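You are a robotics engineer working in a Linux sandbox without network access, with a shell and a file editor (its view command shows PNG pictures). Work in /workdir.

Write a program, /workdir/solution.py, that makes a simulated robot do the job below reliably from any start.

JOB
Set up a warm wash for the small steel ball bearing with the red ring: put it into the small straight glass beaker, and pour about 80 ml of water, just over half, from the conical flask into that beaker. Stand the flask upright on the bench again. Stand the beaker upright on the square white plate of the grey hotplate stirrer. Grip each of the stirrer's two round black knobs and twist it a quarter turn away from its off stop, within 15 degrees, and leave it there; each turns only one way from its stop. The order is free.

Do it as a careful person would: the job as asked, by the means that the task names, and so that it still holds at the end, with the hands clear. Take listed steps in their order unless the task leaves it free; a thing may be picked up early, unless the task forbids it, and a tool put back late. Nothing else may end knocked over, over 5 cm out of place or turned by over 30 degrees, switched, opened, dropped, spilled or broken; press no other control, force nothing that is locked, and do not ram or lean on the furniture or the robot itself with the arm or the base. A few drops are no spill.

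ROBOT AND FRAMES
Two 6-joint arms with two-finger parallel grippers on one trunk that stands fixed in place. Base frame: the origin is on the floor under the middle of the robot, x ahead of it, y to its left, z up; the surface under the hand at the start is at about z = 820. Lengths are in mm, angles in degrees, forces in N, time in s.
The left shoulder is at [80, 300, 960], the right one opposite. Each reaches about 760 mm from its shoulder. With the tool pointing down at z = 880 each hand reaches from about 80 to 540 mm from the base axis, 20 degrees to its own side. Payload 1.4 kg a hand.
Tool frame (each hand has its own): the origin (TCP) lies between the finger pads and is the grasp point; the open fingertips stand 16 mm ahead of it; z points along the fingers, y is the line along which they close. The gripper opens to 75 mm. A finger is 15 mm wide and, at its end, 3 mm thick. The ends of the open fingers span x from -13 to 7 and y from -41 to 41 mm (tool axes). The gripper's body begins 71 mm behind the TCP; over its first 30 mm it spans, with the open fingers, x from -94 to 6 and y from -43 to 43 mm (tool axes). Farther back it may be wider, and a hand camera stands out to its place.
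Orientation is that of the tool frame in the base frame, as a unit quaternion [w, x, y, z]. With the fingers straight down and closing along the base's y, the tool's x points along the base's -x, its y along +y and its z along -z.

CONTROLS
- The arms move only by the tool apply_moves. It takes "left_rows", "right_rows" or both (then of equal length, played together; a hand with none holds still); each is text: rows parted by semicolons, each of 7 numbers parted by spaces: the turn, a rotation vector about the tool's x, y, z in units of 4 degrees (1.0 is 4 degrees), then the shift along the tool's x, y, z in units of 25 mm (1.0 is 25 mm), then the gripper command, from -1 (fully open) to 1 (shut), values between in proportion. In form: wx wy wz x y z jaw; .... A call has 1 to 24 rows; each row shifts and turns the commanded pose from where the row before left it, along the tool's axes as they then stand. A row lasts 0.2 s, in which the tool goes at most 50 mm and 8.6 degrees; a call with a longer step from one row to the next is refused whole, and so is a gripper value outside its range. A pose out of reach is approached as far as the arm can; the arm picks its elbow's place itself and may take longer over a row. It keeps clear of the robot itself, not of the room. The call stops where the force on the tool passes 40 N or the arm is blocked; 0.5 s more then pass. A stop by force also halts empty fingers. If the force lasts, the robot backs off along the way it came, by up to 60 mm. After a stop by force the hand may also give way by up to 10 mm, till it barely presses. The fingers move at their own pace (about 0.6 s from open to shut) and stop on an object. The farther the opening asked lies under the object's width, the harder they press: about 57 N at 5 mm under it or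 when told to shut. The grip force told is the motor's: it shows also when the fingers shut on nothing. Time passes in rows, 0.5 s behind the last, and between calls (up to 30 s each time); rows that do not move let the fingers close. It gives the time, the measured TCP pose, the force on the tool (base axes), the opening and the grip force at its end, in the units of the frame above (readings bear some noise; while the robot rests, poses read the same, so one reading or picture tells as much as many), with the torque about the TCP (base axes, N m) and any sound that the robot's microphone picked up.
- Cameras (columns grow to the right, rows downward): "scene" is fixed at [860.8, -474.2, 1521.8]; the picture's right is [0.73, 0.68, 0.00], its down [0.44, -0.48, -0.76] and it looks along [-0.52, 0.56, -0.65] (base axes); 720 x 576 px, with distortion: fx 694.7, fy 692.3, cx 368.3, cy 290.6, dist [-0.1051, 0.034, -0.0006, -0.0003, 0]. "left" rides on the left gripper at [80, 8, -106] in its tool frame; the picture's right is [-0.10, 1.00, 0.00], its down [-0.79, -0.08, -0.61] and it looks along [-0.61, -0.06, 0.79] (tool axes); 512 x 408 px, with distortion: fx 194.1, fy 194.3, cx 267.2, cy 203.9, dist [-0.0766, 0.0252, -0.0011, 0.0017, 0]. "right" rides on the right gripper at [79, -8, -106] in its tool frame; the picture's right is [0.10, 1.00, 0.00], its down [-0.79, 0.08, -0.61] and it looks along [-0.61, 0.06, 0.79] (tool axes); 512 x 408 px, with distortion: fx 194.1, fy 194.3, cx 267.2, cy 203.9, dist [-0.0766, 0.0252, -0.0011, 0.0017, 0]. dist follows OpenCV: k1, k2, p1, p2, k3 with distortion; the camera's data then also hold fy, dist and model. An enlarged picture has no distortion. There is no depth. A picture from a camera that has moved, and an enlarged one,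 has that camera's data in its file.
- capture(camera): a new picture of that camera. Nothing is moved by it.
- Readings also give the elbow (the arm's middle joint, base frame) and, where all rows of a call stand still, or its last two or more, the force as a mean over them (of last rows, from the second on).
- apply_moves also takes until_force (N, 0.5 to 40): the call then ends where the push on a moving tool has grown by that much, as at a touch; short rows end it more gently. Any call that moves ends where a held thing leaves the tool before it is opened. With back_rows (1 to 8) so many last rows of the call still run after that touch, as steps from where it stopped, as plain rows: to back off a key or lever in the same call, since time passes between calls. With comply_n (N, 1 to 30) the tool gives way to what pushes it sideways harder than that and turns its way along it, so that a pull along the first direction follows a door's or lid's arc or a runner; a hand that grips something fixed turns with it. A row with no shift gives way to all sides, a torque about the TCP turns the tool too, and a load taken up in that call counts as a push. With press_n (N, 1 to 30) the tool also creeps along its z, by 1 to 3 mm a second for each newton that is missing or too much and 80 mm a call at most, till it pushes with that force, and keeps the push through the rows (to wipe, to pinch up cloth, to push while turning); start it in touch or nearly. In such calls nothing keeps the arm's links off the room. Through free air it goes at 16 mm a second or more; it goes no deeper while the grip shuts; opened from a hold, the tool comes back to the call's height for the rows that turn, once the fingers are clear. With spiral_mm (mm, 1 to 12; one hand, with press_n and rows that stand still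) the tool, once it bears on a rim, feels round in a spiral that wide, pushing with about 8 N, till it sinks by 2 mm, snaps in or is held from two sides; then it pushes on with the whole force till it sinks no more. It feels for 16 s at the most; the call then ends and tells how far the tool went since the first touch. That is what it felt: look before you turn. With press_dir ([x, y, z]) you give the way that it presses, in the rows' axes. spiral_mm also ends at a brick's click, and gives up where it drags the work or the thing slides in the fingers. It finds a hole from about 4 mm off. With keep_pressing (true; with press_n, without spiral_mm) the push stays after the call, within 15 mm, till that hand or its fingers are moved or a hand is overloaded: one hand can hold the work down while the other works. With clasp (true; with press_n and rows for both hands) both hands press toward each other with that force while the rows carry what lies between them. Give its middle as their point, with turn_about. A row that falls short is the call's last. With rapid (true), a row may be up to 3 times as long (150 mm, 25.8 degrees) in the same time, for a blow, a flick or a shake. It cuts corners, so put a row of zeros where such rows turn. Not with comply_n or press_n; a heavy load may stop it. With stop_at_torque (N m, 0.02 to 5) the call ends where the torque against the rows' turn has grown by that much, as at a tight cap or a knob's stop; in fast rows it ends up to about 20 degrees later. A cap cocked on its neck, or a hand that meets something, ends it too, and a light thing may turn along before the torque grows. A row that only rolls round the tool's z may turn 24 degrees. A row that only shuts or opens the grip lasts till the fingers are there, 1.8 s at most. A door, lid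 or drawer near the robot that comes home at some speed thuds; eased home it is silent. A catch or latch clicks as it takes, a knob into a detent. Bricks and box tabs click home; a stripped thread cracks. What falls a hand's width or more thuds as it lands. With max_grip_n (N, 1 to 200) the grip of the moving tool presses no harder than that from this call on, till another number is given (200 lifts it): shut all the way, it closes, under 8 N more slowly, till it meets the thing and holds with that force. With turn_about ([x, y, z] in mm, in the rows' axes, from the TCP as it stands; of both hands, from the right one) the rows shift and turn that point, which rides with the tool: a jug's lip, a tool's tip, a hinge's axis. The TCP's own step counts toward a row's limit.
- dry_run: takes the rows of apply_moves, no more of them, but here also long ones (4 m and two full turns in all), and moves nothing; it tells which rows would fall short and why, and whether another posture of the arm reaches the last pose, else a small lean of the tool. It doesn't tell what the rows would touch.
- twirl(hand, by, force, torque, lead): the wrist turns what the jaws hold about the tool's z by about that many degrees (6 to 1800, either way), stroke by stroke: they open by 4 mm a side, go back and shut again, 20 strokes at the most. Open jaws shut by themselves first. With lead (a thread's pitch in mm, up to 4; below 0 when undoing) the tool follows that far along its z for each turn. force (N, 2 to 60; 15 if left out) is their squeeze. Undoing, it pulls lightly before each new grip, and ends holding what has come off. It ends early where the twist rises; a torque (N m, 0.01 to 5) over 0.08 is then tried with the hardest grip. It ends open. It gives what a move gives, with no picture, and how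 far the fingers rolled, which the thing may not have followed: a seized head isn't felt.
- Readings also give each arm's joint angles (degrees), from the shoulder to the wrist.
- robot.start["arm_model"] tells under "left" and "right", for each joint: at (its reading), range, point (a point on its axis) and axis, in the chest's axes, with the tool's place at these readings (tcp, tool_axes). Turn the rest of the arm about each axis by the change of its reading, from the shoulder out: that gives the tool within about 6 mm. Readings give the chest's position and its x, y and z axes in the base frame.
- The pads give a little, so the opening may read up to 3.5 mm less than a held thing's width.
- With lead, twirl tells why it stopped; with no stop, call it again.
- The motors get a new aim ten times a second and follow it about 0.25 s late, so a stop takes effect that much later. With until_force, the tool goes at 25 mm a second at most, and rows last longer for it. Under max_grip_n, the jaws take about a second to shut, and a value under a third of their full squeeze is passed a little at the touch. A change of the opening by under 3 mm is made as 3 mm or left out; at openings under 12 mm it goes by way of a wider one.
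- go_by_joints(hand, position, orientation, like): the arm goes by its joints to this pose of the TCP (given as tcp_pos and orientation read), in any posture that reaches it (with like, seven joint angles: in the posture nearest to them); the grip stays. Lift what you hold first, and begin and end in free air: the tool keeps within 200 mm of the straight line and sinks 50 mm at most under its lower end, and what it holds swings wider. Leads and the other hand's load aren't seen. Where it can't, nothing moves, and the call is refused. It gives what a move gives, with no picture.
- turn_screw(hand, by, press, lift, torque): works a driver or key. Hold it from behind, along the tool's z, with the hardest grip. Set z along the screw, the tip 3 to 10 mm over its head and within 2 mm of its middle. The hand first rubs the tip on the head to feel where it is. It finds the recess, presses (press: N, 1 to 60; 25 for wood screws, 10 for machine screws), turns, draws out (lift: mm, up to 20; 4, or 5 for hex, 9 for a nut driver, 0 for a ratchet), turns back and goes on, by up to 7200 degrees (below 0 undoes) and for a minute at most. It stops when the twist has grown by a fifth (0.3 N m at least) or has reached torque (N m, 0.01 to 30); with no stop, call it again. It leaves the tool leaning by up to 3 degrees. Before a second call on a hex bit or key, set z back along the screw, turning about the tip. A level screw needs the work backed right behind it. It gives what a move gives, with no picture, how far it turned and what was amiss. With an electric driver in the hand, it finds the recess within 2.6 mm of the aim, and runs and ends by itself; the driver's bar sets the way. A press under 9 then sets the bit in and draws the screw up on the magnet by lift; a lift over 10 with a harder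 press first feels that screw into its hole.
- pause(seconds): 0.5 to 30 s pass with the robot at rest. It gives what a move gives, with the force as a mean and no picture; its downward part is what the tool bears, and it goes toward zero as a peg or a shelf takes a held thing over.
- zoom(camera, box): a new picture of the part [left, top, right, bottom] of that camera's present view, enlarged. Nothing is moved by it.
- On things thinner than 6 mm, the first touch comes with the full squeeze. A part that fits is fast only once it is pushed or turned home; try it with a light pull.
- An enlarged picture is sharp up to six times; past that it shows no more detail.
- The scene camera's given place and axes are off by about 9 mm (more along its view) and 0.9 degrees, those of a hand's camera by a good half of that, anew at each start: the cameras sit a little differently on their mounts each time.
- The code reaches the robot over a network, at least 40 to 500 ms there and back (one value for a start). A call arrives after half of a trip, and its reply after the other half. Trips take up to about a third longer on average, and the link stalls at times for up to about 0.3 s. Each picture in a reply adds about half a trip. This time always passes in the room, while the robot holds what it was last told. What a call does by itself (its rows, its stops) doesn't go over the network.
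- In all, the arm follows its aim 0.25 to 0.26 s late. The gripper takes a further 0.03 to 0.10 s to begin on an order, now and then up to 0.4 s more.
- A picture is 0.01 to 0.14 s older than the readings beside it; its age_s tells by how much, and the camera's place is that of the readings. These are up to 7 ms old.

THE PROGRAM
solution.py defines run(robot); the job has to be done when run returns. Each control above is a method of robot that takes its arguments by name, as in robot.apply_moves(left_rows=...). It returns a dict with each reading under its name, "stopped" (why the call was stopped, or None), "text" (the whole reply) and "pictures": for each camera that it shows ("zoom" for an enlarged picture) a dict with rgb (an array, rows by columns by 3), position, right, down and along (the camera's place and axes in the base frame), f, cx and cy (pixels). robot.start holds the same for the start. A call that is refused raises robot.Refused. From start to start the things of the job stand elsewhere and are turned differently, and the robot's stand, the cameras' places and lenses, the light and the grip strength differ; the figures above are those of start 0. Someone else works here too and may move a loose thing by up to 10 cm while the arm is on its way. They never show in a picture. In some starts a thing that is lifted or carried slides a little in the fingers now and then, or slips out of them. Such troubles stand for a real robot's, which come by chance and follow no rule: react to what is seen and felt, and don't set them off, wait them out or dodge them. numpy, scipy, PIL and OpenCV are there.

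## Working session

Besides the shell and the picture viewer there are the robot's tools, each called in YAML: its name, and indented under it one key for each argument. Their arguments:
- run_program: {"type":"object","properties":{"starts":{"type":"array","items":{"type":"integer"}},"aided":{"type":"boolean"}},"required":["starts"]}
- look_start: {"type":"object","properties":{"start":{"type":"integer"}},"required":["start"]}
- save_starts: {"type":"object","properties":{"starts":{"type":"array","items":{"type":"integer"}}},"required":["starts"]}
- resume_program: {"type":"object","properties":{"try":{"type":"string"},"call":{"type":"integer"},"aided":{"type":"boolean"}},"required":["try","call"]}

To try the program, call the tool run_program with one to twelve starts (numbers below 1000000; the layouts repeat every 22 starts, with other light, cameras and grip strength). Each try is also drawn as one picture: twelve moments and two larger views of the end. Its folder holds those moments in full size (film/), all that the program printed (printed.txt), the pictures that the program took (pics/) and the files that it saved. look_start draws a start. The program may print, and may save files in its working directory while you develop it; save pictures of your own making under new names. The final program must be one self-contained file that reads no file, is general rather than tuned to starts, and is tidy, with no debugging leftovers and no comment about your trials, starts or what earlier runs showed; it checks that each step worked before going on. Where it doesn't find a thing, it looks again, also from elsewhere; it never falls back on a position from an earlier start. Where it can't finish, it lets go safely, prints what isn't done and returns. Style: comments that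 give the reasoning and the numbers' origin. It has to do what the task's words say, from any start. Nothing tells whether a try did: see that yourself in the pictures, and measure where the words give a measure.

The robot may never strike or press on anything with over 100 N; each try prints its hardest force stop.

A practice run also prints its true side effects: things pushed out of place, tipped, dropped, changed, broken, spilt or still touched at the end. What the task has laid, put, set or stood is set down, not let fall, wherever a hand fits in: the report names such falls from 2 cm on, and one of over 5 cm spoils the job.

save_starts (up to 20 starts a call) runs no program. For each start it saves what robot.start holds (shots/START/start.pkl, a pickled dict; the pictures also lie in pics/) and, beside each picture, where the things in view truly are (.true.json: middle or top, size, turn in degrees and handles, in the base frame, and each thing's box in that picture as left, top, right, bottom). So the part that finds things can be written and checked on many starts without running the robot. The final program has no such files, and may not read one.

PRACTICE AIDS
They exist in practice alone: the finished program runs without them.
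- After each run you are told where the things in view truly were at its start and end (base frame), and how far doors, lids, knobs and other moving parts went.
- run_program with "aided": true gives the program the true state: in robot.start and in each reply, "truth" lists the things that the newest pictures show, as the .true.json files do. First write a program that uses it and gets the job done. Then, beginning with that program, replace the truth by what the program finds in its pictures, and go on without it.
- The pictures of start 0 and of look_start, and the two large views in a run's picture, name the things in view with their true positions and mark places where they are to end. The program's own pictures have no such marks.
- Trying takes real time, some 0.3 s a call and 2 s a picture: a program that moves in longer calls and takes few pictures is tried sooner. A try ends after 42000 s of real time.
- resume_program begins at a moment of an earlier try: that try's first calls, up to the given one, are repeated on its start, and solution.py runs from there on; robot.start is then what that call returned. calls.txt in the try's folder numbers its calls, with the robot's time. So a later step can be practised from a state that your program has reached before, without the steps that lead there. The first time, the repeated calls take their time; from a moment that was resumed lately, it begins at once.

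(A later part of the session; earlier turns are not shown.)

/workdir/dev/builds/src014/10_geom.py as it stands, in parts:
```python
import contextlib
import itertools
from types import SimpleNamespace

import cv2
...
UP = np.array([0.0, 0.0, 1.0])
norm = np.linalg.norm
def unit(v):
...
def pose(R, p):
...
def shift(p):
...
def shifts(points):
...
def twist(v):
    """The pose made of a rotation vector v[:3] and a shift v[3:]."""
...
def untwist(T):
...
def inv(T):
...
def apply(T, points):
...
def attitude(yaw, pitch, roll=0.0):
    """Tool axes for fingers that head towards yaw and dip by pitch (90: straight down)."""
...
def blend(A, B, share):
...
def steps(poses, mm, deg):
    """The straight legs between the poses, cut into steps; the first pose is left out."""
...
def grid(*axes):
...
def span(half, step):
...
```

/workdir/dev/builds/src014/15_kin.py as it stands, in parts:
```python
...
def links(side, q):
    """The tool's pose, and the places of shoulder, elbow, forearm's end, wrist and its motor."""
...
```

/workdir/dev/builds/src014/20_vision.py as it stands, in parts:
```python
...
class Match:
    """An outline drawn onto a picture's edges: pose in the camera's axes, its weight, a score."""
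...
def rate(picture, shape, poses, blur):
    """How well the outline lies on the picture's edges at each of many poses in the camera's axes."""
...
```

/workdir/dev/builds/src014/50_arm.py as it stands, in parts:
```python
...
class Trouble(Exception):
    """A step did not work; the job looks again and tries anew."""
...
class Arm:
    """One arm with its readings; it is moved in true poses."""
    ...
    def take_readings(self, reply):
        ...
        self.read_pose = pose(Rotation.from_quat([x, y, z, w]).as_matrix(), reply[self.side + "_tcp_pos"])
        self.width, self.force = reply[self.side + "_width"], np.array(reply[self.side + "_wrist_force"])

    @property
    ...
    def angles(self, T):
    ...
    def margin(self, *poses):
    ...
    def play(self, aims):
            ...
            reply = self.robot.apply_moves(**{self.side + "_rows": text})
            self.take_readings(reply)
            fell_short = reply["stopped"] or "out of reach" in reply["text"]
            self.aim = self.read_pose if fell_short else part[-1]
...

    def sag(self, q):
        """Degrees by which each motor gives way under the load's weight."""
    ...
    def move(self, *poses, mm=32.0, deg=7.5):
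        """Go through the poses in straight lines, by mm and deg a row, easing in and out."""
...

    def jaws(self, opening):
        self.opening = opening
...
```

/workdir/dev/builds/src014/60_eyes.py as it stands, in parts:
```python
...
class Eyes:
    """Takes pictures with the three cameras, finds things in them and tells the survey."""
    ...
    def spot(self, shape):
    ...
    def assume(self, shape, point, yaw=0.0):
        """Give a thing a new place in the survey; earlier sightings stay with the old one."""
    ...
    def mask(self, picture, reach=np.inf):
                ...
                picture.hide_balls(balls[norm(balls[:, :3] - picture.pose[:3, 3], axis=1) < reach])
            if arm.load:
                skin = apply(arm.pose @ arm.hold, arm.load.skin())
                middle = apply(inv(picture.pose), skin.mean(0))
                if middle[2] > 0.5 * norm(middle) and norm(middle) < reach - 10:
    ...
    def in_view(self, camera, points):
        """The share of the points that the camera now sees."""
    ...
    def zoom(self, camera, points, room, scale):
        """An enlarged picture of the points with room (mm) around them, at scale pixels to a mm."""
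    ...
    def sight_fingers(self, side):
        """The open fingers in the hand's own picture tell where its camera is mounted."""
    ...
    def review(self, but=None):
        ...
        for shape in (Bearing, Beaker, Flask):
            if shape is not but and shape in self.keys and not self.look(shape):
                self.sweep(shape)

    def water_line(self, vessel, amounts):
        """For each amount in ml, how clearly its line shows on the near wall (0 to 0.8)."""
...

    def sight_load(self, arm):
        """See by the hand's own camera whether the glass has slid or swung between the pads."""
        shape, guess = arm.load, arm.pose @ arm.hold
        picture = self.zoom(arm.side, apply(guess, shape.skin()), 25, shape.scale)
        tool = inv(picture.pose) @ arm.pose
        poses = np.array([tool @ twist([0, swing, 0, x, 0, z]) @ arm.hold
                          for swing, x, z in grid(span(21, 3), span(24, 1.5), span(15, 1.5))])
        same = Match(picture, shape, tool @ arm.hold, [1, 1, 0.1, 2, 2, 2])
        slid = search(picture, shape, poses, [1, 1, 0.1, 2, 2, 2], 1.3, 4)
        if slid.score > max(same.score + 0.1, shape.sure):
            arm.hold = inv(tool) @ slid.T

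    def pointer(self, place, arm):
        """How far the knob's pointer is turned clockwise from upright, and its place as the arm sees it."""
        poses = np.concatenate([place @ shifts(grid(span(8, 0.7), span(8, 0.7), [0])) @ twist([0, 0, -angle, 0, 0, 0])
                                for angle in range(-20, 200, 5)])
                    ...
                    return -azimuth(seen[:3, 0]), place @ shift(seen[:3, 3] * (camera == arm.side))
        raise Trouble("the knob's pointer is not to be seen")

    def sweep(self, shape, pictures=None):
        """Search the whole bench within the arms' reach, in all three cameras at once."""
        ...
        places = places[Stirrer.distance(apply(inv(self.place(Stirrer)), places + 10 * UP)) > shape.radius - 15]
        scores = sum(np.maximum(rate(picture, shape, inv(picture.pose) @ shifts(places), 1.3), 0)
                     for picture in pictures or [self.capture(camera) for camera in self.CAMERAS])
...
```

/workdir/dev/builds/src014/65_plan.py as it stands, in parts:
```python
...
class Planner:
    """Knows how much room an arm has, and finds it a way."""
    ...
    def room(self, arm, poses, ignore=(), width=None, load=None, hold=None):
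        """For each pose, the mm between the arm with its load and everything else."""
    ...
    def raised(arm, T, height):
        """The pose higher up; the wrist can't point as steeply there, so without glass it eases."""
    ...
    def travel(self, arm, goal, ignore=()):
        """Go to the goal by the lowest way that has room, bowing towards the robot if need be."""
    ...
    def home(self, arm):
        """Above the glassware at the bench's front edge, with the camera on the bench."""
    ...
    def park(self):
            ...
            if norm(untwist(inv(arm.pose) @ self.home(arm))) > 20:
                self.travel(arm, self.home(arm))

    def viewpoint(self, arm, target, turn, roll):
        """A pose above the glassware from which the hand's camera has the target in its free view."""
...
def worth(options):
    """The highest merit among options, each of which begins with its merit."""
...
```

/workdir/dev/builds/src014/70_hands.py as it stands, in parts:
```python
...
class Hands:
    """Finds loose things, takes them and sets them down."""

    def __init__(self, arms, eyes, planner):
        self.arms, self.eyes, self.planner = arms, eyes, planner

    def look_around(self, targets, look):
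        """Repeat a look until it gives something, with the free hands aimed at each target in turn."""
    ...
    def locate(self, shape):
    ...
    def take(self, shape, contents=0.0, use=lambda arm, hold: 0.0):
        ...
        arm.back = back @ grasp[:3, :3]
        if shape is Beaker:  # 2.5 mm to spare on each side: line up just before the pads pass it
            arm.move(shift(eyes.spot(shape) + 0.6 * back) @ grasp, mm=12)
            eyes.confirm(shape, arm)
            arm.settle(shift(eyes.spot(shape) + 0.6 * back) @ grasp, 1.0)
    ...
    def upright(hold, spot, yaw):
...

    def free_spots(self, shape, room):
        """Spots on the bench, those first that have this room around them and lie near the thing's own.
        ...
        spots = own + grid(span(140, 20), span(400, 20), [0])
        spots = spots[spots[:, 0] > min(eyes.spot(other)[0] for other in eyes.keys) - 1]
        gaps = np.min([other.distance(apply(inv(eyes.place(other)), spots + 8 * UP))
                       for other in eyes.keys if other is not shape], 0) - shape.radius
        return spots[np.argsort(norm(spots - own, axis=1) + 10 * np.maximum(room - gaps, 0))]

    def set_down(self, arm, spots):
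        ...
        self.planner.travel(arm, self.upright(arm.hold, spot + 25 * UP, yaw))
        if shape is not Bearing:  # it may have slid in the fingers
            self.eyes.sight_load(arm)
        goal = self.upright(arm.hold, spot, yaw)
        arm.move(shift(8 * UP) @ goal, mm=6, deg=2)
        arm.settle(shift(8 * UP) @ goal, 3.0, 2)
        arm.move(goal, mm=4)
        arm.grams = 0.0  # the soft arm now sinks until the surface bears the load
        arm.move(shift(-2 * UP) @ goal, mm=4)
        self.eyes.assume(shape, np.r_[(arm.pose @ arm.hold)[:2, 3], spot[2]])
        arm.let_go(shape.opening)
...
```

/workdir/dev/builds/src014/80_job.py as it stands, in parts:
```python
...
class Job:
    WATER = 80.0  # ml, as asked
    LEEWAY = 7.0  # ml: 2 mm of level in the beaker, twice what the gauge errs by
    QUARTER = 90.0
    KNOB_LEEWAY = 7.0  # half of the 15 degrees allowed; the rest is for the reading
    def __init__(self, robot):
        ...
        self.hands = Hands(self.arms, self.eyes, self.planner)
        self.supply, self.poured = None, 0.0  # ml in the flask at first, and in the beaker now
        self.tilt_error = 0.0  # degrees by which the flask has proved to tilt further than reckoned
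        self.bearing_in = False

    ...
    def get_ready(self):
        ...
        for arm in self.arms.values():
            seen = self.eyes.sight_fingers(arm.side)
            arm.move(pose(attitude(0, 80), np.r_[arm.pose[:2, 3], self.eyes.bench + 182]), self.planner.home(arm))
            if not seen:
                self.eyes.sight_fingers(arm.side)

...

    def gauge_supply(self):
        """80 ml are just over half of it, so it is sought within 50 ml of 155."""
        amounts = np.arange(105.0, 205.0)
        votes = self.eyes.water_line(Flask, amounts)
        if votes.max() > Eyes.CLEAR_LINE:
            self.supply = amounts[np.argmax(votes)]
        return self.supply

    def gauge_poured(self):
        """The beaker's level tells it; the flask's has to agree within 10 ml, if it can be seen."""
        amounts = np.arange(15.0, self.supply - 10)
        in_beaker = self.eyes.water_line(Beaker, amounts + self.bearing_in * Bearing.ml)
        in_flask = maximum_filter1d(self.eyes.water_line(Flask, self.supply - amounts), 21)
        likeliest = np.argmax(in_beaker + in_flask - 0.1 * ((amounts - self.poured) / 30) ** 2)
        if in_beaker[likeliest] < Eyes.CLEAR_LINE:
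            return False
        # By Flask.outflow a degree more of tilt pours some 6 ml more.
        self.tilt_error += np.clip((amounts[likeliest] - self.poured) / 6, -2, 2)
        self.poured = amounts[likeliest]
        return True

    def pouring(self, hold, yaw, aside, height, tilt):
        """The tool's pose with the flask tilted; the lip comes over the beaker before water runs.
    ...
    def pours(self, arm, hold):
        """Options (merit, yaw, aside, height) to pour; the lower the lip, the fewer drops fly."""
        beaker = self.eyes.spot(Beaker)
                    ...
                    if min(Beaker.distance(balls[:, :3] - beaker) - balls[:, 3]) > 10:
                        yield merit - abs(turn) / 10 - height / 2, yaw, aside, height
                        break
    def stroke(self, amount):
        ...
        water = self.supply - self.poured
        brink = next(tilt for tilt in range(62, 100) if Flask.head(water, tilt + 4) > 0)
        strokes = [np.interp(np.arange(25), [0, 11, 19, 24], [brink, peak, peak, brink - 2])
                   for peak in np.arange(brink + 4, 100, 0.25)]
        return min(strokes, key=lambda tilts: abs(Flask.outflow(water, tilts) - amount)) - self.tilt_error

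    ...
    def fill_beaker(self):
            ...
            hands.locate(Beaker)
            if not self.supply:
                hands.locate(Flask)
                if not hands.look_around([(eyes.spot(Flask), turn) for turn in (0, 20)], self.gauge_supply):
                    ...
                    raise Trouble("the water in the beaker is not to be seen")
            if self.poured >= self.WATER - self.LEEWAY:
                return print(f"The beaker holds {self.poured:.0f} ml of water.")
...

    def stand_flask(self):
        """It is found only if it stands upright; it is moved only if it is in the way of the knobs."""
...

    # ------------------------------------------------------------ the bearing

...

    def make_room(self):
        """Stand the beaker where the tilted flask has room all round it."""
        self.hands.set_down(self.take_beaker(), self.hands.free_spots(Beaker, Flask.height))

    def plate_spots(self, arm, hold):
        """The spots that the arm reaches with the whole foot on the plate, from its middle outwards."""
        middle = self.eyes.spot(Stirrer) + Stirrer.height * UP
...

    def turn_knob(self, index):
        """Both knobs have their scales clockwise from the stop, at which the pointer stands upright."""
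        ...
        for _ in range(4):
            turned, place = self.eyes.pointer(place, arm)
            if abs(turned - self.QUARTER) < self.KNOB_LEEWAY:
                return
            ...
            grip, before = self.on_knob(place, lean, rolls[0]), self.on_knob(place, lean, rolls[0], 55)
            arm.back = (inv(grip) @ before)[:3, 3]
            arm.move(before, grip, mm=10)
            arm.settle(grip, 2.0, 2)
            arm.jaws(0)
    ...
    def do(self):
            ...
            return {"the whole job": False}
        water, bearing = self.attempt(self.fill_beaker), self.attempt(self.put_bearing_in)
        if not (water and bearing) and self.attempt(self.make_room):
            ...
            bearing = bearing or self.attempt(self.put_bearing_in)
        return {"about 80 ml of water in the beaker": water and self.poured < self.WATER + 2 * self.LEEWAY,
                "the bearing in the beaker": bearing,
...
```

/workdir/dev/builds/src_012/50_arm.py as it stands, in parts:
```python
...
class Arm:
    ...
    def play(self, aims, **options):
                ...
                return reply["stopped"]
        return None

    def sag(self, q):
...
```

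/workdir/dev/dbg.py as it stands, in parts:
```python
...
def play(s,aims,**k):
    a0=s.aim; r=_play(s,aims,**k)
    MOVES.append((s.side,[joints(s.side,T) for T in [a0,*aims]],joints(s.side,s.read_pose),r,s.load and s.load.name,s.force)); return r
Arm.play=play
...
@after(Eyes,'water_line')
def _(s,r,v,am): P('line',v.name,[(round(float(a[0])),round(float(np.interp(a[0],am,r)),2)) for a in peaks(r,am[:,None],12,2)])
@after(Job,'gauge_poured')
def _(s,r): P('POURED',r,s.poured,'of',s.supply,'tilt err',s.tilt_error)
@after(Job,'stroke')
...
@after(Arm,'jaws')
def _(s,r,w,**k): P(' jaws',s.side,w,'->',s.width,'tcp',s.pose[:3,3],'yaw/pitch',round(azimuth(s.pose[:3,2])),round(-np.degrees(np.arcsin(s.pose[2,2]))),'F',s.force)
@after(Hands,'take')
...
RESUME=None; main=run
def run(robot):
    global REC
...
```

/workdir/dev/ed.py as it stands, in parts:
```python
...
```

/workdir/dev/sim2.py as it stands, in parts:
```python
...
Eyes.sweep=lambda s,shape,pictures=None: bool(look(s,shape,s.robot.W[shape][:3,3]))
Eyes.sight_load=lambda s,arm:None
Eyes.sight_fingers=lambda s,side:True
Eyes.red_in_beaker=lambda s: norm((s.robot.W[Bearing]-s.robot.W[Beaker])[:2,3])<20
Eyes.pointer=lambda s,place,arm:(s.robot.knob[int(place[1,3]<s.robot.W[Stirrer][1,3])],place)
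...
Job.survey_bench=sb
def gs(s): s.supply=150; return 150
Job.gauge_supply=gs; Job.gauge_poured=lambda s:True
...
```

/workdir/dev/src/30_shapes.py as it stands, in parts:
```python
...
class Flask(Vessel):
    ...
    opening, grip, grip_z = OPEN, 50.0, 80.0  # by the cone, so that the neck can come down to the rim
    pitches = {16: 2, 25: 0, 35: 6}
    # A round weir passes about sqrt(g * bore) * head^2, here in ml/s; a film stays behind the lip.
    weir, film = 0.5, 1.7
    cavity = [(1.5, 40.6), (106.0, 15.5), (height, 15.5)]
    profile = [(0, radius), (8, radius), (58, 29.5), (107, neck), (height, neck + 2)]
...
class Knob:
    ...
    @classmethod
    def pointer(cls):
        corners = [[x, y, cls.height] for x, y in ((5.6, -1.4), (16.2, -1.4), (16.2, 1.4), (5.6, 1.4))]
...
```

```bash
cd /workdir/dev && ./g.sh '01[34]_*' 'pointer' 70 | grep -v == | awk '{print $4,$5,$6,$7,$8,$9,$10}' | tr '\n' ';' | cut -c1-2500; python3 - <<'E'
from ed import *
sub('10','import itertools\n','import itertools\nimport re\n')
sub('30','weir, film = 0.5, 1.7','weir, film = 0.33, 1.7')
sub('30','''    pitches = {16: 2, 25: 0, 35: 6}
    # A round weir passes about sqrt(g * bore) * head^2, here in ml/s; a film stays behind the lip.
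''','''    pitches = {16: 2, 25: 0, 35: 6}
    taper = 0.5  # mm by which the cone narrows for each mm of height
    # A round weir passes 0.6 * sqrt(g * bore) * head^2, here in ml/s; a film stays behind the lip.
''')
between('50','            self.take_readings(reply)\n            fell_short','    def sag(','''            width = self.width
            self.take_readings(reply)
            self.aim = self.read_pose if reply["stopped"] else part[-1]
            for short in re.findall(r"short by ([\\d.]+) mm", reply["text"])[-1:]:  # the robot keeps what it reached
                self.aim = pose(self.read_pose, self.aim[:3, 3] + float(short) * unit((self.read_pose - self.aim)[:3, 3]))
            if self.load:
                self.feel_load(width)
            if reply["stopped"]:
                raise Trouble(f"the {self.side} arm was stopped ({reply['stopped']})")

    def feel_load(self, last_width):
        """Shut jaws follow the flask's cone as it slides, and close as soon as nothing is between them."""
        load = self.load
        if self.width < 8:
            self.load, self.grams = None, 0.0
            raise Trouble(f"the {load.name} has slipped out of the hand")
        if load is Flask:
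            self.hold = self.hold @ shift((self.width - last_width) / Flask.taper * UP)
        if self.width < load.grip - 10 <= last_width:
            raise Trouble(f"the {load.name} is slipping out of the hand")

''')
sub('50','''        self.width, self.force = reply[self.side + "_width"], np.array(reply[self.side + "_wrist_force"])
''','''        self.width = reply[self.side + "_width"]
''')
sub('50','''    def jaws(self, opening):''','''    def check_aim(self, T):
        """The readings don't tell the commanded pose. In free air the empty hand ends within 5 mm
        of its goal T, so a larger miss means that the record of it has gone wrong."""
        miss = inv(T) @ self.pose
        if norm(untwist(miss) * [4, 4, 4, 1, 1, 1]) > 10:  # a degree of the wrist makes 4 mm
            self.aim = self.aim @ miss

    def lower(self, T):
        """Sink from T until a surface bears the load; while it hangs, its weight pulls the soft arm down."""
        self.grams, self.last_sag = 0.0, np.zeros(6)
        for _ in range(8):
            height = self.pose[2, 3]
            aim = links(self.side, self.angles(pose(T, np.r_[T[:2, 3], height - 6])))[0]
            self.play(steps([self.aim, aim], 4, 1))
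            if self.pose[2, 3] > height - 2:
                return

    def jaws(self, opening):''')
sub('65','''                self.travel(arm, self.home(arm))
''','''                self.travel(arm, self.home(arm))
                arm.check_aim(self.home(arm))
''')
between('70','        if shape is not Bearing:  # it may have slid','        self.eyes.assume(shape, np.r_[(arm.pose','''        self.eyes.sight_load(arm)
        above = self.upright(arm.hold, spot + 12 * UP, yaw)
        arm.move(above, mm=6, deg=2)
        arm.lower(above)
''')
sub('70','''            if arm.load:
                self.set_down(''','''            if arm.load:
                self.eyes.sight_load(arm)
                self.set_down(''')
between('60','    def sight_load(','    def pointer(','''    def sight_load(self, arm):
        """See by the hand's own camera whether held glass has slid or swung between the pads."""
        shape, guess = arm.load, arm.pose @ arm.hold
        if shape is Bearing:
            return
        picture = self.zoom(arm.side, apply(guess, shape.skin()), 25, shape.scale)
        tool, slides = inv(picture.pose) @ arm.pose, arm.hold @ shifts(np.outer(np.arange(-42, 10, 1.5), UP))
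        poses = np.concatenate([tool @ twist([0, swing, 0, 0, 0, out]) @ slides for swing, out in grid(span(21, 3), span(15, 1.5))])
        same = Match(picture, shape, tool @ arm.hold, [1, 1, 0.1, 2, 2, 2])
        slid = search(picture, shape, poses, [1, 1, 0.1, 2, 2, 2], 1.3, 4)
        if slid.score > max(same.score + 0.1, shape.sure):
            arm.hold = inv(tool) @ slid.T

''')
sub('60','''        raise Trouble("the knob's pointer is not to be seen")
''','''        return None
''')
sub('60','grid(span(8, 0.7), span(8, 0.7), [0])','grid(span(11, 0.7), span(11, 0.7), [0])')
sub('60','''            if shape is not but and shape in self.keys and not self.look(shape):
                self.sweep(shape)
''','''            if shape is not but and shape in self.keys and not self.look(shape):
                if any(self.in_view(camera, self.spot(shape) + shape.skin()) > 0.6 for camera in self.CAMERAS):
                    self.sweep(shape)
''')
sub('60','''        scores = sum(np.maximum(rate(''','''        if shape is Beaker:
            places = np.vstack([places, apply(self.place(Stirrer), grid(span(84, 3), span(84, 3), [Stirrer.height]))])
        scores = sum(np.maximum(rate(''')
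sub('80','''    LEEWAY = 7.0  # ml: 2 mm of level in the beaker, twice what the gauge errs by
''','''    SUPPLY = 155.0  # ml, of which that is "just over half"
    LEEWAY = 9.0  # ml; less than this can't be added without overshooting by as much
''')
sub('80','self.supply, self.poured = None, 0.0','self.supply, self.poured = self.SUPPLY, 0.0')
between('80','    def gauge_supply(','    def pouring(','''    def gauge_supply(self):
        amounts = self.SUPPLY + span(50, 1.0)
        votes = self.eyes.water_line(Flask, amounts)
        if votes.max() > Eyes.CLEAR_LINE:
            self.supply = amounts[np.argmax(votes)]
        return votes.max() > Eyes.CLEAR_LINE

    def gauge_poured(self):
        """The beaker's level tells it, backed by the flask's within 10 ml; else the flask's alone."""
        amounts = np.arange(0.0, self.supply - 10)
        # The edge of a glass's floor would pass for a line up to 4 mm above it.
        in_beaker = self.eyes.water_line(Beaker, amounts + self.bearing_in * Bearing.ml) * (amounts > 15)
        in_flask = self.eyes.water_line(Flask, self.supply - amounts) * (self.supply - amounts > 25)
        surprise = 0.1 * np.minimum(((amounts - self.poured) / 30) ** 2, 1)
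        for votes, backing in ((in_beaker, in_flask), (in_flask, in_beaker)):
            likeliest = np.argmax(votes + maximum_filter1d(backing, 21) - surprise)
            if votes[likeliest] > Eyes.CLEAR_LINE:
                self.poured = amounts[likeliest]
                return True
        return False

''')
sub('80','''        self.tilt_error = 0.0  # degrees by which the flask has proved to tilt further than reckoned
''','')
sub('80',' - amount)) - self.tilt_error',' - amount))')
sub('80','brink = next(tilt for tilt in range(62, 100) if Flask.head(water, tilt + 4) > 0)','brink = next((tilt for tilt in range(62, 94) if Flask.head(water, tilt + 4) > 0), 94)')
sub('80','yield merit - abs(turn) / 10 - height / 2, yaw, aside, height','yield merit - (abs(turn) + 90 - abs(aside)) / 10 - height / 2, yaw, aside, height')
sub('80','''        """Options (merit, yaw, aside, height) to pour; the lower the lip, the fewer drops fly."""''','''        """Options (merit, yaw, aside, height) to pour.

        The lower the lip, the fewer drops fly; tipped straight aside, the flask can't swing back between the pads.
        """''')
between('80','            if not self.supply:\n','            if self.poured >= self.WATER','''            if not self.poured:
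                hands.locate(Flask)
                hands.look_around([(eyes.spot(Flask), 0)], self.gauge_supply)
            elif not hands.look_around([(eyes.spot(Beaker), turn) for turn in (0, 20)], self.gauge_poured):
                raise Trouble("the water in the beaker is not to be seen")
''')
between('80','    def stand_flask(','    # ------------------------------------------------------------ the bearing','')
sub('80','''    def turn_knob(self, index):''','''    def clear_knobs(self):
        """Stand the flask aside if it is in the way of a hand at the knobs."""
        self.hands.locate(Flask)
        if any(worth(self.knob_grips(index, [Beaker, Bearing])) == -np.inf for index in (0, 1)):
            self.hands.set_down(self.hands.take(Flask, self.supply - self.poured), self.flask_spots())

    def turn_knob(self, index):''')
sub('80','''            turned, place = self.eyes.pointer(place, arm)
''','''            seen = self.hands.look_around([(place[:3, 3], 0)], lambda: self.eyes.pointer(place, arm))
            if not seen:
                raise Trouble("the knob's pointer is not to be seen")
            turned, place = seen
''')
sub('80','''            arm.back = (inv(grip) @ before)[:3, 3]
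            arm.move(before, grip, mm=10)
''','''            self.planner.travel(arm, before)
            arm.back = (inv(grip) @ before)[:3, 3]
            arm.move(grip, mm=10)
''')
sub('80','''            seen = self.eyes.sight_fingers(arm.side)
            arm.move(pose(attitude(0, 80), np.r_[arm.pose[:2, 3], self.eyes.bench + 182]), self.planner.home(arm))
''','''            seen = self.eyes.sight_fingers(arm.side)
            with contextlib.suppress(Trouble, self.robot.Refused):  # the first step parks it anyway
                arm.move(pose(attitude(0, 80), np.r_[arm.pose[:2, 3], self.eyes.bench + 182]), self.planner.home(arm))
''')
between('80','        return {"about 80 ml','def run(','''        # The glassware goes out of the way before the knobs are turned, and is checked again after.
        self.attempt(self.put_beaker_on)
        self.attempt(self.clear_knobs)
        return {"about 80 ml of water in the beaker": water and self.poured < self.WATER + 1.5 * self.LEEWAY,
                "the bearing in the beaker": bearing,
                "the quarter turn of the left knob": self.attempt(self.turn_knob, 0),
                "the quarter turn of the right knob": self.attempt(self.turn_knob, 1),
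                "the beaker on the plate": self.attempt(self.put_beaker_on, tries=2),
                "the flask upright on the bench": self.attempt(self.hands.locate, Flask, tries=2),
                "the hands empty and clear": self.attempt(self.hands.free)}


''')
sub('dbg.py',"round(float(np.interp(a[0],am,r)),2))","round(float(r[am==a[0]][0]),2))")
sub('dbg.py',",'tilt err',s.tilt_error)",")")
sub('dbg.py',"r,s.load and s.load.name,s.force))","r,s.load and s.load.name,0))")
sub('dbg.py',",'F',s.force)",")")
E
cat >> dbg.py <<'E'
_lo=Arm.lower
def lo(s,T):
    n=len(REC.log); h=s.pose[2,3]; t0=tt(s.load); _lo(s,T); P('lower',len(REC.log)-n,round(h-s.pose[2,3],1),t0,tt(s.load))
Arm.lower=lo
_ca=Arm.check_aim
def ca(s,T):
    a=s.aim; _ca(s,T)
    if a is not s.aim: P('AIM corrected',s.side,untwist(inv(a)@s.aim))
Arm.check_aim=ca
E
sed -i 's/^def gs(s): s.supply=150; return 150/def gs(s): s.supply=153; return True/' sim2.py; time python3 sim2.py 'range(22)' '[0]'
```

```text
1.1 ('l' 0.89) [-1.8 1.7 -1.8] [270.0;90.3 ('l' 0.91) [ 1.8 -2.6 -0.1];2.6 ('r' 0.89) [-2.3 4. 0.5] [180.5;92.2 ('r' 0.89) [ 2.6 -2.5 -2.3];1.3 ('l' 0.88) [0.3 3. 0.9] [270.0;90.7 ('l' 0.86) [ 0.2 -2.9 -2.;2.6 ('r' 0.91) [-1.7 2.8 0.5] [180.0;92.0 ('r' 0.9) [ 2.3 -2.3 -0.9];2.0 ('l' 0.88) [-0.1 2. -3.7] [270.0;91.1 ('l' 0.89) [ 1.3 -2.9 0.7];2.3 ('l' 0.87) [ 0.5 1.7 -5.2];91.6 ('l' 0.88) [ 1.9 -2.8 -0.2];0.5 ('l' 0.86) [ 0.2 -0.4 -0.6];90.0 ('l' 0.89) [ 0.2 -1.8 -2.;-0.1 ('r' 0.93) [-0.8 0.4 2.4] [180.2;89.9 ('r' 0.9) [ 1.3 1.8 -2.2];0.3 ('l' 0.87) [-0.4 0.7 1.4] [270.0;89.3 ('l' 0.91) [ 0.4 -2.3 -2.4];1.7 ('r' 0.87) [-3.9 -0.5 3.2] [180.6;91.4 ('r' 0.89) [ 2.5 -1.7 -0.7];-0.3 ('l' 0.81) [-1.8 -0.2 6.2] [270.0;91.2 ('l' 0.91) [ 1.5 -1.1 -9.9];-0.9 ('l' 0.83) [-1.2 -0.3 4.7] [180.1;91.1 ('l' 0.91)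 [ 1.6 -1.5 -8.4];1.0 ('l' 0.89) [-1.9 0.7 -1.8] [270.0;90.0 ('l' 0.91) [ 2.8 -2.7 -0.1];2.5 ('r' 0.88) [-2.6 2.8 1.3] [180.6;92.7 ('r' 0.88) [ 2.6 -2. -1.6];-0.1 ('l' 0.85) [-1. -0.2 2.8] [270.0;90.1 ('l' 0.9) [ 1.4 -0.7 -4.5];2.3 ('r' 0.88) [-3.6 3.6 -0.3] [180.1;92.4 ('r' 0.84) [ 3.3 -3. -1.1];0.8 ('l' 0.87) [2.3 2.8 0.7] [270.0;90.3 ('l' 0.9) [-0.7 -3. -1.3] [180.2;0.7 ('r' 0.89) [-6.7 1.8 14.9] [180.2;90.0 ('r' 0.86) [ 3.6 -0.4 -3.3];2.2 ('l' 0.86) [-1.2 1. -4.3] [270.0;91.6 ('l' 0.85) [ 2.2 -3.1 0.9];2.6 ('r' 0.88) [-2. 4.7 -2.3] [180.0;92.5 ('r' 0.86) [ 1.9 -4. 0.2];1.0 ('l' 0.9) [-1.4 -0.3 -3.4] [270.0;90.5 ('l' 0.9) [ 1.6 -2.2 1.3];0.2 ('r' 0.88) [-5.8 -0.7 5.5] [180.0;90.6 ('r' 0.86) [ 2.5 4.3 -1.1];0.3 ('l' 0.87) [-1.7 -2. -1.9] [270.0;89.5 ('l' 0.88) [ 0.9 -1.7 -1.8];-0.9 ('l' 0.89) [-1.1 -3. 0.5] [180.7;89.7 ('l' 0.88) [ 1.7 -0.3 -4.;0.6 ('l' 0.86) [-0.4 0.3 -0.5] [270.0;89.7 ('l' 0.91) [ 0.3 -2.3 -2.1];1.5 ('l' 0.88) [-0.3 0.1 -3. ];91.1 ('l' 0.86) [ 2.2 -1.8 1.6];-0.1 ('r' 0.88) [-5.6 -1.6 12.4] [180.2;90.1 ('r' 0.88) [ 2.5 2. -3.8];
0/0 t164 cpu7 m9 flas:r25 [38,-50,18] bear:l72 beak:r25 kl kr {'stir': -5} 
1/0 t170 cpu5 m11 flas:r16 [46,-50,10] bear:l72 beak:r25 kl kr {'stir': -5} 
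2/0 t175 cpu5 m9 flas:r16 [57,-50,10] bear:l62 beak:r21 kl kl {'stir': -9} 
3/0 t172 cpu6 m8 flas:l16 [-16,50,10] bear:l62 beak:l21 kl kl {'stir': -9} 
4/0 t170 cpu4 m11 flas:r16 [48,-70,26] bear:l52 beak:l25 kl kl {'stir': -5} 
5/0 t167 cpu6 m7 flas:r25 [47,-50,18] bear:l72 beak:r13 kl kr {'stir': -10} 
6/0 t176 cpu8 m8 flas:l25 [-6,-50,18] bear:l72 beak:l25 kl kl {'stir': -3} 
7/0 t172 cpu6 m10 flas:r16 [85,50,10] bear:l72 beak:r25 kl kr {'stir': -5} 
8/0 t176 cpu5 m11 flas:r25 [35,-50,18] bear:r52 beak:r25 kl kr {'stir': -5} 
9/0 t173 cpu6 m7 flas:r16 [33,-50,10] bear:r42 beak:l21 kl kl {'stir': -9} 
10/0 t175 cpu7 m10 flas:r16 [36,-50,10] bear:l72 beak:r13 kl kr {'stir': -10} 
11/0 t174 cpu4 m5 flas:r25 [13,-50,18] bear:l62 beak:r25 kl kr {'stir': -5} 
12/0 t174 cpu5 m10 flas:r16 [53,-50,10] bear:l72 beak:r13 kl kr {'stir': -10} 
13/0 t180 cpu5 m6 flas:r25 [3,-50,18] bear:l52 beak:r25 kl kr {'stir': -5} 
14/0 t174 cpu4 m9 flas:r25 [43,-70,36] bear:l62 beak:r17 kl kr {'stir': -10} 
15/0 t176 cpu5 m10 flas:r16 [28,-70,26] bear:l52 beak:r13 kl kr {'stir': -10} 
16/0 t186 cpu8 m16 flas:l25 [-8,-50,18] bear:l62 beak:r25 kl kr {'stir': -5} 
17/0 t181 cpu9 m7 flas:l16 [-16,-50,10] bear:l72 beak:r13 kl kr {'stir': -10} 
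18/0 t174 cpu6 m10 flas:r16 [40,-50,10] bear:l72 beak:r13 kl kr {'stir': -10} 
19/0 t175 cpu6 m16 flas:l16 [9,50,10] bear:l52 beak:r25 kl kr {'stir': -5} 
20/0 t186 cpu8 m15 flas:l25 [-9,-50,18] bear:l52 beak:r25 kl kr {'stir': -5} 
21/0 t173 cpu5 m5 flas:r16 [50,-50,10] bear:l72 beak:r25 kl kr {'stir': -5} 
real	1m6.282s
user	2m10.455s
sys	0m0.347s
```

```bash
cd /workdir/dev && python3 - <<'E'
from ed import *
sub('sim2.py',"Eyes.sight_load=lambda s,arm:None\n","Eyes.sight_load=lambda s,arm:None\nArm.lower=lambda s,T:s.move(shift(-12*UP)@T)\n")
E
time python3 sim2.py 'range(22)' '[1,2,3]' | sed 's/ cpu[0-9]*//' | cut -c1-260
```

```text
0/1 t154 m13 flas:r25 MOVE beak[-18.  74.] [45,-70,36] bear:l62 beak:r25 kl kr  
1/1 t156 m14 flas:r16 MOVE beak[ 13. -60.] [40,-50,10] bear:r52 beak:r25 kl kr  
2/1 t160 m9 flas:r16 MOVE beak[ 34. -67.] [50,-50,10] bear:l72 beak:r21 kl kl  
3/1 t162 m8 flas:l16 MOVE beak[22. 49.] [-11,50,10] bear:l62 beak:l21 kl kl  
4/1 t160 m11 flas:r16 MOVE beak[17. 80.] bear:l72 beak:l25 beak:l25 kl kl  Trouble: there is no room to bring the flask over the beaker. Trouble: no hand has room to take the flask and use it. Not done: about 80 ml of water in the beaker.
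5/1 t156 m10 flas:r25 MOVE beak[82. 57.] [30,-50,18] bear:l72 beak:r13 kl kr  
6/1 t165 m8 flas:l25 MOVE beak[33. 93.] [9,-50,18] bear:l72 beak:l25 kl kl  
7/1 t159 m12 flas:r16 MOVE beak[-38.  23.] [104,50,10] bear:l72 beak:r25 kl kr  
8/1 t162 m11 flas:r25 MOVE beak[58. 53.] [49,-70,36] bear:l72 beak:r25 kl kr  
9/1 t157 m8 flas:r16 MOVE beak[30. 42.] [49,-70,26] bear:l72 beak:l21 kl kl  
10/1 t167 m10 flas:r16 MOVE beak[ 4. 70.] [85,50,10] bear:l72 beak:r13 kl kr  
11/1 t159 m9 flas:r25 MOVE beak[ 14. -44.] [9,-50,18] bear:l62 beak:r25 kl kr  
12/1 t161 m10 flas:r16 MOVE beak[36. 19.] [36,-50,10] bear:l72 beak:r13 kl kr  
13/1 t167 m6 flas:r25 MOVE beak[30. 39.] [35,-70,36] bear:l42 beak:r25 kl kr  
14/1 t160 m9 flas:r25 MOVE beak[-44.  20.] [47,-70,36] bear:l52 beak:r17 kl kr  
15/1 t163 m10 flas:r16 MOVE beak[-73. -21.] [46,-70,26] bear:l52 beak:r13 kl kr  
16/1 t172 m16 flas:l25 MOVE beak[ 89. -25.] [20,70,36] bear:l52 beak:r25 kl kr  
17/1 t167 m4 flas:l16 MOVE beak[-39. -30.] [-22,50,10] bear:l72 beak:r13 kl kr  
18/1 t165 m10 flas:r16 MOVE beak[83. 41.] [52,70,26] bear:l72 beak:r13 kl kr  
19/1 t161 m16 flas:l16 MOVE beak[ 35. -76.] [-16,50,10] bear:l72 beak:r25 kl kr  
20/1 t173 m15 flas:l25 MOVE beak[-0. 43.] [-2,-50,18] bear:l52 beak:r25 kl kr  
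21/1 t160 m5 flas:r16 MOVE beak[ 26. -52.] [44,-50,10] bear:r62 beak:r25 kl kr  
0/2 t149 m11 flas:r25 MOVE flas[78. 15.] [38,-50,18] bear:l72 beak:r25 kl kr  
1/2 t155 m13 flas:r16 MOVE flas[-72.   5.] [46,-50,10] bear:l72 beak:r25 kl kr  
2/2 t159 m9 flas:r16 MOVE flas[ 27. -61.] [57,-50,10] bear:l62 beak:r21 kl kl  
3/2 t157 m8 flas:l16 MOVE flas[52. 32.] [-16,50,10] bear:l62 beak:l21 kl kl  
4/2 t154 m11 flas:r16 MOVE flas[-65. -60.] [48,-70,26] bear:l52 beak:l25 kl kl  
5/2 t151 m10 flas:r25 MOVE flas[ 24. -48.] [47,-50,18] bear:l72 beak:r13 kl kr  
6/2 t161 m8 flas:l25 MOVE flas[63. -1.] [-6,-50,18] bear:l72 beak:l25 kl kl  
7/2 t156 m12 flas:r16 MOVE flas[ 28. -69.] [85,50,10] bear:l72 beak:r25 kl kr  
8/2 t160 m11 flas:r25 MOVE flas[21. 78.] [35,-50,18] bear:r52 beak:r25 kl kr  
9/2 t158 m8 flas:r16 MOVE flas[-29. -69.] [33,-50,10] bear:r42 beak:l21 kl kl  
10/2 t159 m10 flas:r16 MOVE flas[-70.  41.] [36,-50,10] bear:l72 beak:r13 kl kr  
11/2 t158 m9 flas:r25 MOVE flas[16. 61.] [13,-50,18] bear:l62 beak:r25 kl kr  
12/2 t158 m10 flas:r16 MOVE flas[-57.   6.] [53,-50,10] bear:l72 beak:r13 kl kr  
13/2 t165 m6 flas:r25 MOVE flas[-68.  46.] [3,-50,18] bear:l52 beak:r25 kl kr  
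14/2 t158 m9 flas:r25 MOVE flas[62. 20.] [43,-70,36] bear:l62 beak:r17 kl kr  
15/2 t160 m10 flas:r16 MOVE flas[43. -1.] [28,-70,26] bear:l52 beak:r13 kl kr  
16/2 t170 m16 flas:l25 MOVE flas[67. 14.] [-8,-50,18] bear:l62 beak:r25 kl kr  
17/2 t165 m7 flas:l16 MOVE flas[-10. -83.] [-16,-50,10] bear:l72 beak:r13 kl kr  
18/2 t159 m10 flas:r16 MOVE flas[ 23. -72.] [40,-50,10] bear:l72 beak:r13 kl kr  
19/2 t160 m16 flas:l16 MOVE flas[ 22. -53.] [9,50,10] bear:l52 beak:r25 kl kr  
20/2 t170 m15 flas:l25 MOVE flas[ 40. -31.] [-9,-50,18] bear:l52 beak:r25 kl kr  
21/2 t157 m5 flas:r16 MOVE flas[ 46. -32.] [50,-50,10] bear:l72 beak:r25 kl kr  
0/3 t149 m13 flas:r25 MOVE bear[ 56. -37.] [38,-50,18] bear:l62 beak:r25 kl kr  
1/3 t154 m14 flas:r16 MOVE bear[-30.  43.] [46,-50,10] bear:l72 beak:r25 kl kr  
2/3 t159 m9 flas:r16 MOVE bear[26. 68.] [57,-50,10] bear:l62 beak:r21 kl kl  
3/3 t156 m8 flas:l16 MOVE bear[29. 86.] [-16,50,10] bear:l62 beak:l21 kl kl  
4/3 t154 m11 flas:r16 MOVE bear[18. 75.] [48,-70,26] bear:l52 beak:l25 kl kl  
5/3 t153 m10 flas:r25 MOVE bear[65. 34.] [47,-50,18] bear:r52 beak:r13 kl kr  
6/3 t167 m8 flas:l25 [-6,-50,18] MOVE bear[34. 47.] bear:l72 beak:l25 kl kl  
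7/3 t156 m12 flas:r16 MOVE bear[-44. -67.] [85,50,10] bear:l72 beak:r25 kl kr  
8/3 t159 m11 flas:r25 MOVE bear[ 43. -59.] [35,-50,18] bear:l62 beak:r25 kl kr  
9/3 t158 m8 flas:r16 MOVE bear[43. -4.] [33,-50,10] bear:r42 beak:l21 kl kl  
10/3 t160 m10 flas:r16 MOVE bear[-46. -86.] [36,-50,10] bear:l72 beak:r13 kl kr  
11/3 t159 m10 flas:r25 MOVE bear[54. 62.] [13,-50,18] bear:r42 beak:r25 kl kr  
12/3 t158 m10 flas:r16 MOVE bear[55.  4.] [53,-50,10] bear:l72 beak:r13 kl kr  
13/3 t165 m6 flas:r25 MOVE bear[ 12. -67.] [3,-50,18] bear:r42 beak:r25 kl kr  
14/3 t158 m9 flas:r25 MOVE bear[  1. -83.] [43,-70,36] bear:l62 beak:r17 kl kr  
15/3 t159 m10 flas:r16 MOVE bear[-40.  84.] [28,-70,26] bear:l62 beak:r13 kl kr  
16/3 t171 m16 flas:l25 MOVE bear[ 42. -10.] [-8,-50,18] bear:l62 beak:r25 kl kr  
17/3 t165 m10 flas:l16 MOVE bear[52. -5.] [-16,-50,10] bear:l62 beak:r13 kl kr  
18/3 t159 m10 flas:r16 MOVE bear[ 82. -26.] [40,-50,10] bear:l72 beak:r13 kl kr  
19/3 t160 m16 flas:l16 MOVE bear[-23.  89.] [9,50,10] bear:l42 beak:r25 kl kr  
20/3 t170 m15 flas:l25 MOVE bear[24. 78.] [-9,-50,18] bear:l72 beak:r25 kl kr  
21/3 t159 m5 flas:r16 MOVE bear[-34.  38.] [50,-50,10] bear:r62 beak:r25 kl kr  
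real	3m22.239s
user	6m39.927s
sys	0m0.416s
```

```bash
cd /workdir/dev && python3 - <<'E'
from ed import *
between('70','    def free_spots(','        spots = spots[spots[:, 0] >','''    def free_spots(self, shape, room, way=(0, 0, 0)):
        """Spots on the bench; first those with this room around them that lie that way from the thing's own.

        None is nearer to the bench's front edge than a thing has been seen to stand.
        """
        eyes, wanted = self.eyes, np.r_[self.eyes.spot(shape)[:2], self.eyes.bench] + way
        spots = wanted + grid(span(140, 20), span(400, 20), [0])
''')
sub('70','norm(spots - own, axis=1)','norm(spots - wanted, axis=1)')
between('80','    def make_room(','    def plate_spots(','''    def make_room(self):
        """Stand the beaker midway between the arms, where either has room to work over it."""
        arm = self.take_beaker()
        self.hands.set_down(arm, self.hands.free_spots(Beaker, 90, self.eyes.spot(Beaker) * [0, -1, 0]))

''')
between('80','        water, bearing = self.attempt(self.fill_beaker)','        # The glassware goes out','''        water, bearing = [self.attempt(step) or self.attempt(self.make_room) and self.attempt(step)
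                          for step in (self.fill_beaker, self.put_bearing_in)]
''')
E
time python3 sim2.py 'range(22)' '[1,4,7,10,13,16]' > out/s2.txt; grep -c . out/s2.txt; grep -E 'Trouble|Not done|\{' out/s2.txt | cut -c1-300
```

```text
132
4/1 t221 cpu10 m5 flas:r16 MOVE beak[17. 80.] beak:l25 flas:r16 [28,-50,10] bear:l62 beak:l25 kl kl  Trouble: there is no room to bring the flask over the beaker. Trouble: no hand has room to take the flask and use it.
6/4 t164 cpu9 m8 flas:l25 MOVE beak[ 29. -56.] [-13,-50,18] bear:l72 beak:l25 kl kl {'beak': 3} 
11/4 t328 cpu11 m10 flas:r25 MOVE beak[94. -1.] flas:r16 [38,-70,26] bear:l52 beak:r21 beak:r21 beak:r21 beak:r21 kl kr beak:r21 beak:r21  Trouble: there is no room to bring the flask over the beaker. Trouble: the right arm finds no clear way. Not done: the beaker on the plate.
13/4 t333 cpu13 m11 flas:r25 MOVE beak[68. 14.] flas:r16 [31,-70,26] bear:l42 beak:r13 beak:r13 beak:r13 beak:r13 kl kr beak:r13 beak:r13  Trouble: there is no room to bring the flask over the beaker. Trouble: the right arm finds no clear way. Not done: the beaker on the plate.
14/4 t197 cpu6 m9 flas:r25 MOVE beak[44. 38.] flas:r16 [43,-70,26] bear:l62 beak:r17 kl kr  Trouble: there is no room to bring the flask over the beaker.
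15/4 t205 cpu9 m6 flas:r16 MOVE beak[ 82. -45.] flas:l16 [-15,-70,26] bear:l42 beak:l13 kl kr  Trouble: there is no room to bring the flask over the beaker. Trouble: there is no room to set the flask down.
13/7 t172 cpu12 m10 flas:r25 MOVE beak[52. 71.] beak:l25 bear:l42 beak:r21 kl kr  Trouble: there is no room to bring the flask over the beaker. Trouble: no hand has room to take the flask and use it. Not done: about 80 ml of water in the beaker.
11/10 t200 cpu7 m10 flas:r25 MOVE beak[17. 72.] flas:r16 [46,70,26] bear:l52 beak:r25 kl kr  Trouble: there is no room to bring the flask over the beaker.
13/10 t293 cpu9 m11 flas:r25 MOVE beak[45. -3.] [31,-70,36] bear:l42 beak:r13 beak:r21 beak:r21 beak:r21 kl kr beak:r21 beak:r21  Trouble: the right arm finds no clear way. Not done: the beaker on the plate.
6/13 t166 cpu9 m8 flas:l25 MOVE beak[38. 61.] [4,-50,18] bear:l72 beak:l25 kl kl {'beak': 4} 
13/13 t171 cpu12 m8 flas:r25 MOVE beak[42. 44.] beak:l25 bear:l42 beak:r17 kl kr  Trouble: there is no room to bring the flask over the beaker. Trouble: no hand has room to take the flask and use it. Not done: about 80 ml of water in the beaker.
13/16 t296 cpu16 m11 flas:r25 MOVE beak[46. 82.] beak:l25 bear:l42 beak:r17 beak:r17 beak:r17 beak:r17 kl kr beak:r17 beak:r17  Trouble: there is no room to bring the flask over the beaker. Trouble: no hand has room to take the flask and use it. Trouble: the right arm finds no clear way. Not done: a
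15/16 t244 cpu18 m6 flas:r16 MOVE beak[62. 75.] flas:l16 flas:l16 flas:l16 beak:l25 bear:l42 beak:l13 kl kr  Trouble: there is no room to bring the flask over the beaker. Trouble: the left arm finds no clear way. Trouble: no hand has room to take the flask and use it. Not done: about 80 ml of water 
real	7m43.066s
user	15m16.125s
sys	0m0.577s
```

```bash
cd /workdir/dev && python3 - <<'E'
from ed import *
between('70','    def free_spots(','        gaps = np.min(','''    def free_spots(self, shape, room, wanted=None):
        """Spots on the bench; first those with this room around them that lie near the wanted one, or its own."""
        eyes = self.eyes
        wanted = np.r_[wanted or eyes.spot(shape)[:2], eyes.bench]
        spots = wanted + grid(span(140, 20), span(400, 20), [0])
        spots = spots[spots[:, 0] >= min(self.FRONT + shape.radius, eyes.spot(shape)[0])]
''')
sub('70','''    """Finds loose things, takes them and sets them down."""
''','''    """Finds loose things, takes them and sets them down."""

    FRONT = 400.0  # the hands start over the bench at this x, so it comes at least so near
''')
sub('80','self.eyes.spot(Beaker) * [0, -1, 0]))','(Hands.FRONT + 60, 0)))')
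E
cat > t26.py <<'E'
from sim2 import *
_t=Planner.travel
def t(s,arm,goal,ignore=()):
    try: return _t(s,arm,goal,ignore)
    except NoRoom:
        start=arm.pose; E=sys.stderr
        print({k.name:v[:3,3].round().tolist() for k,v in s.eyes.robot.W.items()},file=E)
        print(arm.side,start[:3,3],arm.angles(start),goal[:3,3],arm.angles(goal),s.room(arm,[start,goal]),arm.margin(start),arm.margin(goal),file=E)
        for rise,fall,bow in itertools.product((50,100,160),(0,50),(0,45,90)):
            first,last=s.raised(arm,start,rise),s.raised(arm,goal,fall)
            vias=[first]+[shift([-bow,0,0])@blend(first,last,sh) for sh in (.2,.8)]+[last,goal]; path=np.array(steps([start]+vias,15,6))
            print((rise,fall,bow,round(arm.margin(*path)),round(s.room(arm,path).min())),end=' ',file=E)
        print(file=E); raise KeyboardInterrupt
Planner.travel=t
for a in eval(sys.argv[1]):
    try: print(one(a))
    except KeyboardInterrupt: pass
E
python3 t26.py '[(11,4),(13,4),(13,10),(15,16),(13,7)]'
```

```text
13/7 t225 cpu10 m11 flas:r25 MOVE beak[52. 71.] beak:l25 flas:r16 [43,-50,10] bear:r62 beak:r25 kl kr  Trouble: there is no room to bring the flask over the beaker. Trouble: no hand has room to take the flask and use it.{'stirrer': [711.0, -65.0, 820.0], 'bearing': [627.0, 138.0, 845.0], 'beaker': [627.0, 138.0, 845.0], 'flask': [439.0, -356.0, 820.0], 'measuring jug': [549.0, 380.0, 820.0]}
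right [624.1  136.87 912.53] [ 43.31  19.37  -1.01 -23.83 -27.5   11.53] [ 708.18  -66.02 1012.53] [ 19.85  37.65   4.2  -21.     0.     0.  ] [39.03 25.  ] 14.377590137332223 27.45587427719316
(50, 0, 0, -6, -3) (50, 0, 45, -6, -3) (50, 0, 90, -6, 4) (50, 50, 0, -6, 13) (50, 50, 45, -6, 13) (50, 50, 90, -6, 21) (100, 0, 0, -6, 25) (100, 0, 45, -6, 25) (100, 0, 90, -6, 25) (100, 50, 0, -6, 25) (100, 50, 45, -6, 25) (100, 50, 90, -6, 25) (160, 0, 0, -6, 25) (160, 0, 45, -6, 25) (160, 0, 90, -6, 25) (160, 50, 0, -6, 25) (160, 50, 45, -6, 25) (160, 50, 90, -6, 25) 
{'stirrer': [711.0, -115.0, 820.0], 'bearing': [667.0, 70.0, 845.0], 'beaker': [667.0, 70.0, 845.0], 'flask': [553.0, -414.0, 820.0], 'measuring jug': [549.0, 330.0, 820.0]}
right [663.78  70.1  929.95] [ 40.22  18.82  -2.73 -18.04 -43.42  12.62] [ 708.12 -115.82 1029.95] [ 15.86  47.36  -6.22 -13.     0.     0.  ] [44.36 25.  ] 15.548940787145042 47.58790622059959
(50, 0, 0, -6, -5) (50, 0, 45, -6, -5) (50, 0, 90, -6, -3) (50, 50, 0, -6, 8) (50, 50, 45, -6, 8) (50, 50, 90, -6, 14) (100, 0, 0, -6, 25) (100, 0, 45, -6, 25) (100, 0, 90, -6, 25) (100, 50, 0, -6, 25) (100, 50, 45, -6, 25) (100, 50, 90, -6, 25) (160, 0, 0, -6, 25) (160, 0, 45, -6, 25) (160, 0, 90, -6, 25) (160, 50, 0, -6, 25) (160, 50, 45, -6, 25) (160, 50, 90, -6, 25) 
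{'stirrer': [711.0, -115.0, 820.0], 'bearing': [644.0, 54.0, 845.0], 'beaker': [644.0, 54.0, 845.0], 'flask': [553.0, -414.0, 820.0], 'measuring jug': [549.0, 330.0, 820.0]}
right [641.04  54.37 929.95] [ 42.46  18.39  -0.59 -24.31 -56.88  20.72] [ 708.11 -115.82 1029.94] [ 15.86  47.36  -6.23 -13.    -0.    -0.  ] [32.63 25.  ] 12.98487726683085 47.589006617749575
(50, 0, 0, -6, -7) (50, 0, 45, -6, -7) (50, 0, 90, -6, 0) (50, 50, 0, -6, 2) (50, 50, 45, -6, 2) (50, 50, 90, -6, 8) (100, 0, 0, -6, 25) (100, 0, 45, -6, 25) (100, 0, 90, -6, 25) (100, 50, 0, -6, 25) (100, 50, 45, -6, 25) (100, 50, 90, -6, 25) (160, 0, 0, -6, 25) (160, 0, 45, -6, 25) (160, 0, 90, -6, 25) (160, 50, 0, -6, 25) (160, 50, 45, -6, 25) (160, 50, 90, -6, 25) 
{'stirrer': [761.0, -15.0, 820.0], 'bearing': [548.0, -16.0, 820.0], 'beaker': [647.0, 262.0, 820.0], 'flask': [604.0, -210.0, 845.0], 'measuring jug': [599.0, 430.0, 820.0]}
left [ 601.81 -207.95  925.  ] [-43.15  17.57  -1.4  -16.    -0.     0.  ] [681.56 165.18 946.  ] [-24.47  30.01  -3.53 -34.95  61.24 -31.5 ] [38.48 15.2 ] 12.962590139193566 18.75912126222704
(50, 0, 0, -6, -34) (50, 0, 45, -6, -33) (50, 0, 90, -6, -9) (50, 50, 0, -6, -14) (50, 50, 45, -6, -4) (50, 50, 90, -6, 5) (100, 0, 0, -6, -29) (100, 0, 45, -6, -22) (100, 0, 90, -6, -7) (100, 50, 0, -6, 0) (100, 50, 45, -6, 6) (100, 50, 90, -6, 13) (160, 0, 0, -6, -21) (160, 0, 45, -6, -16) (160, 0, 90, -6, -6) (160, 50, 0, -6, 8) (160, 50, 45, -6, 13) (160, 50, 90, -6, 15) 
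```

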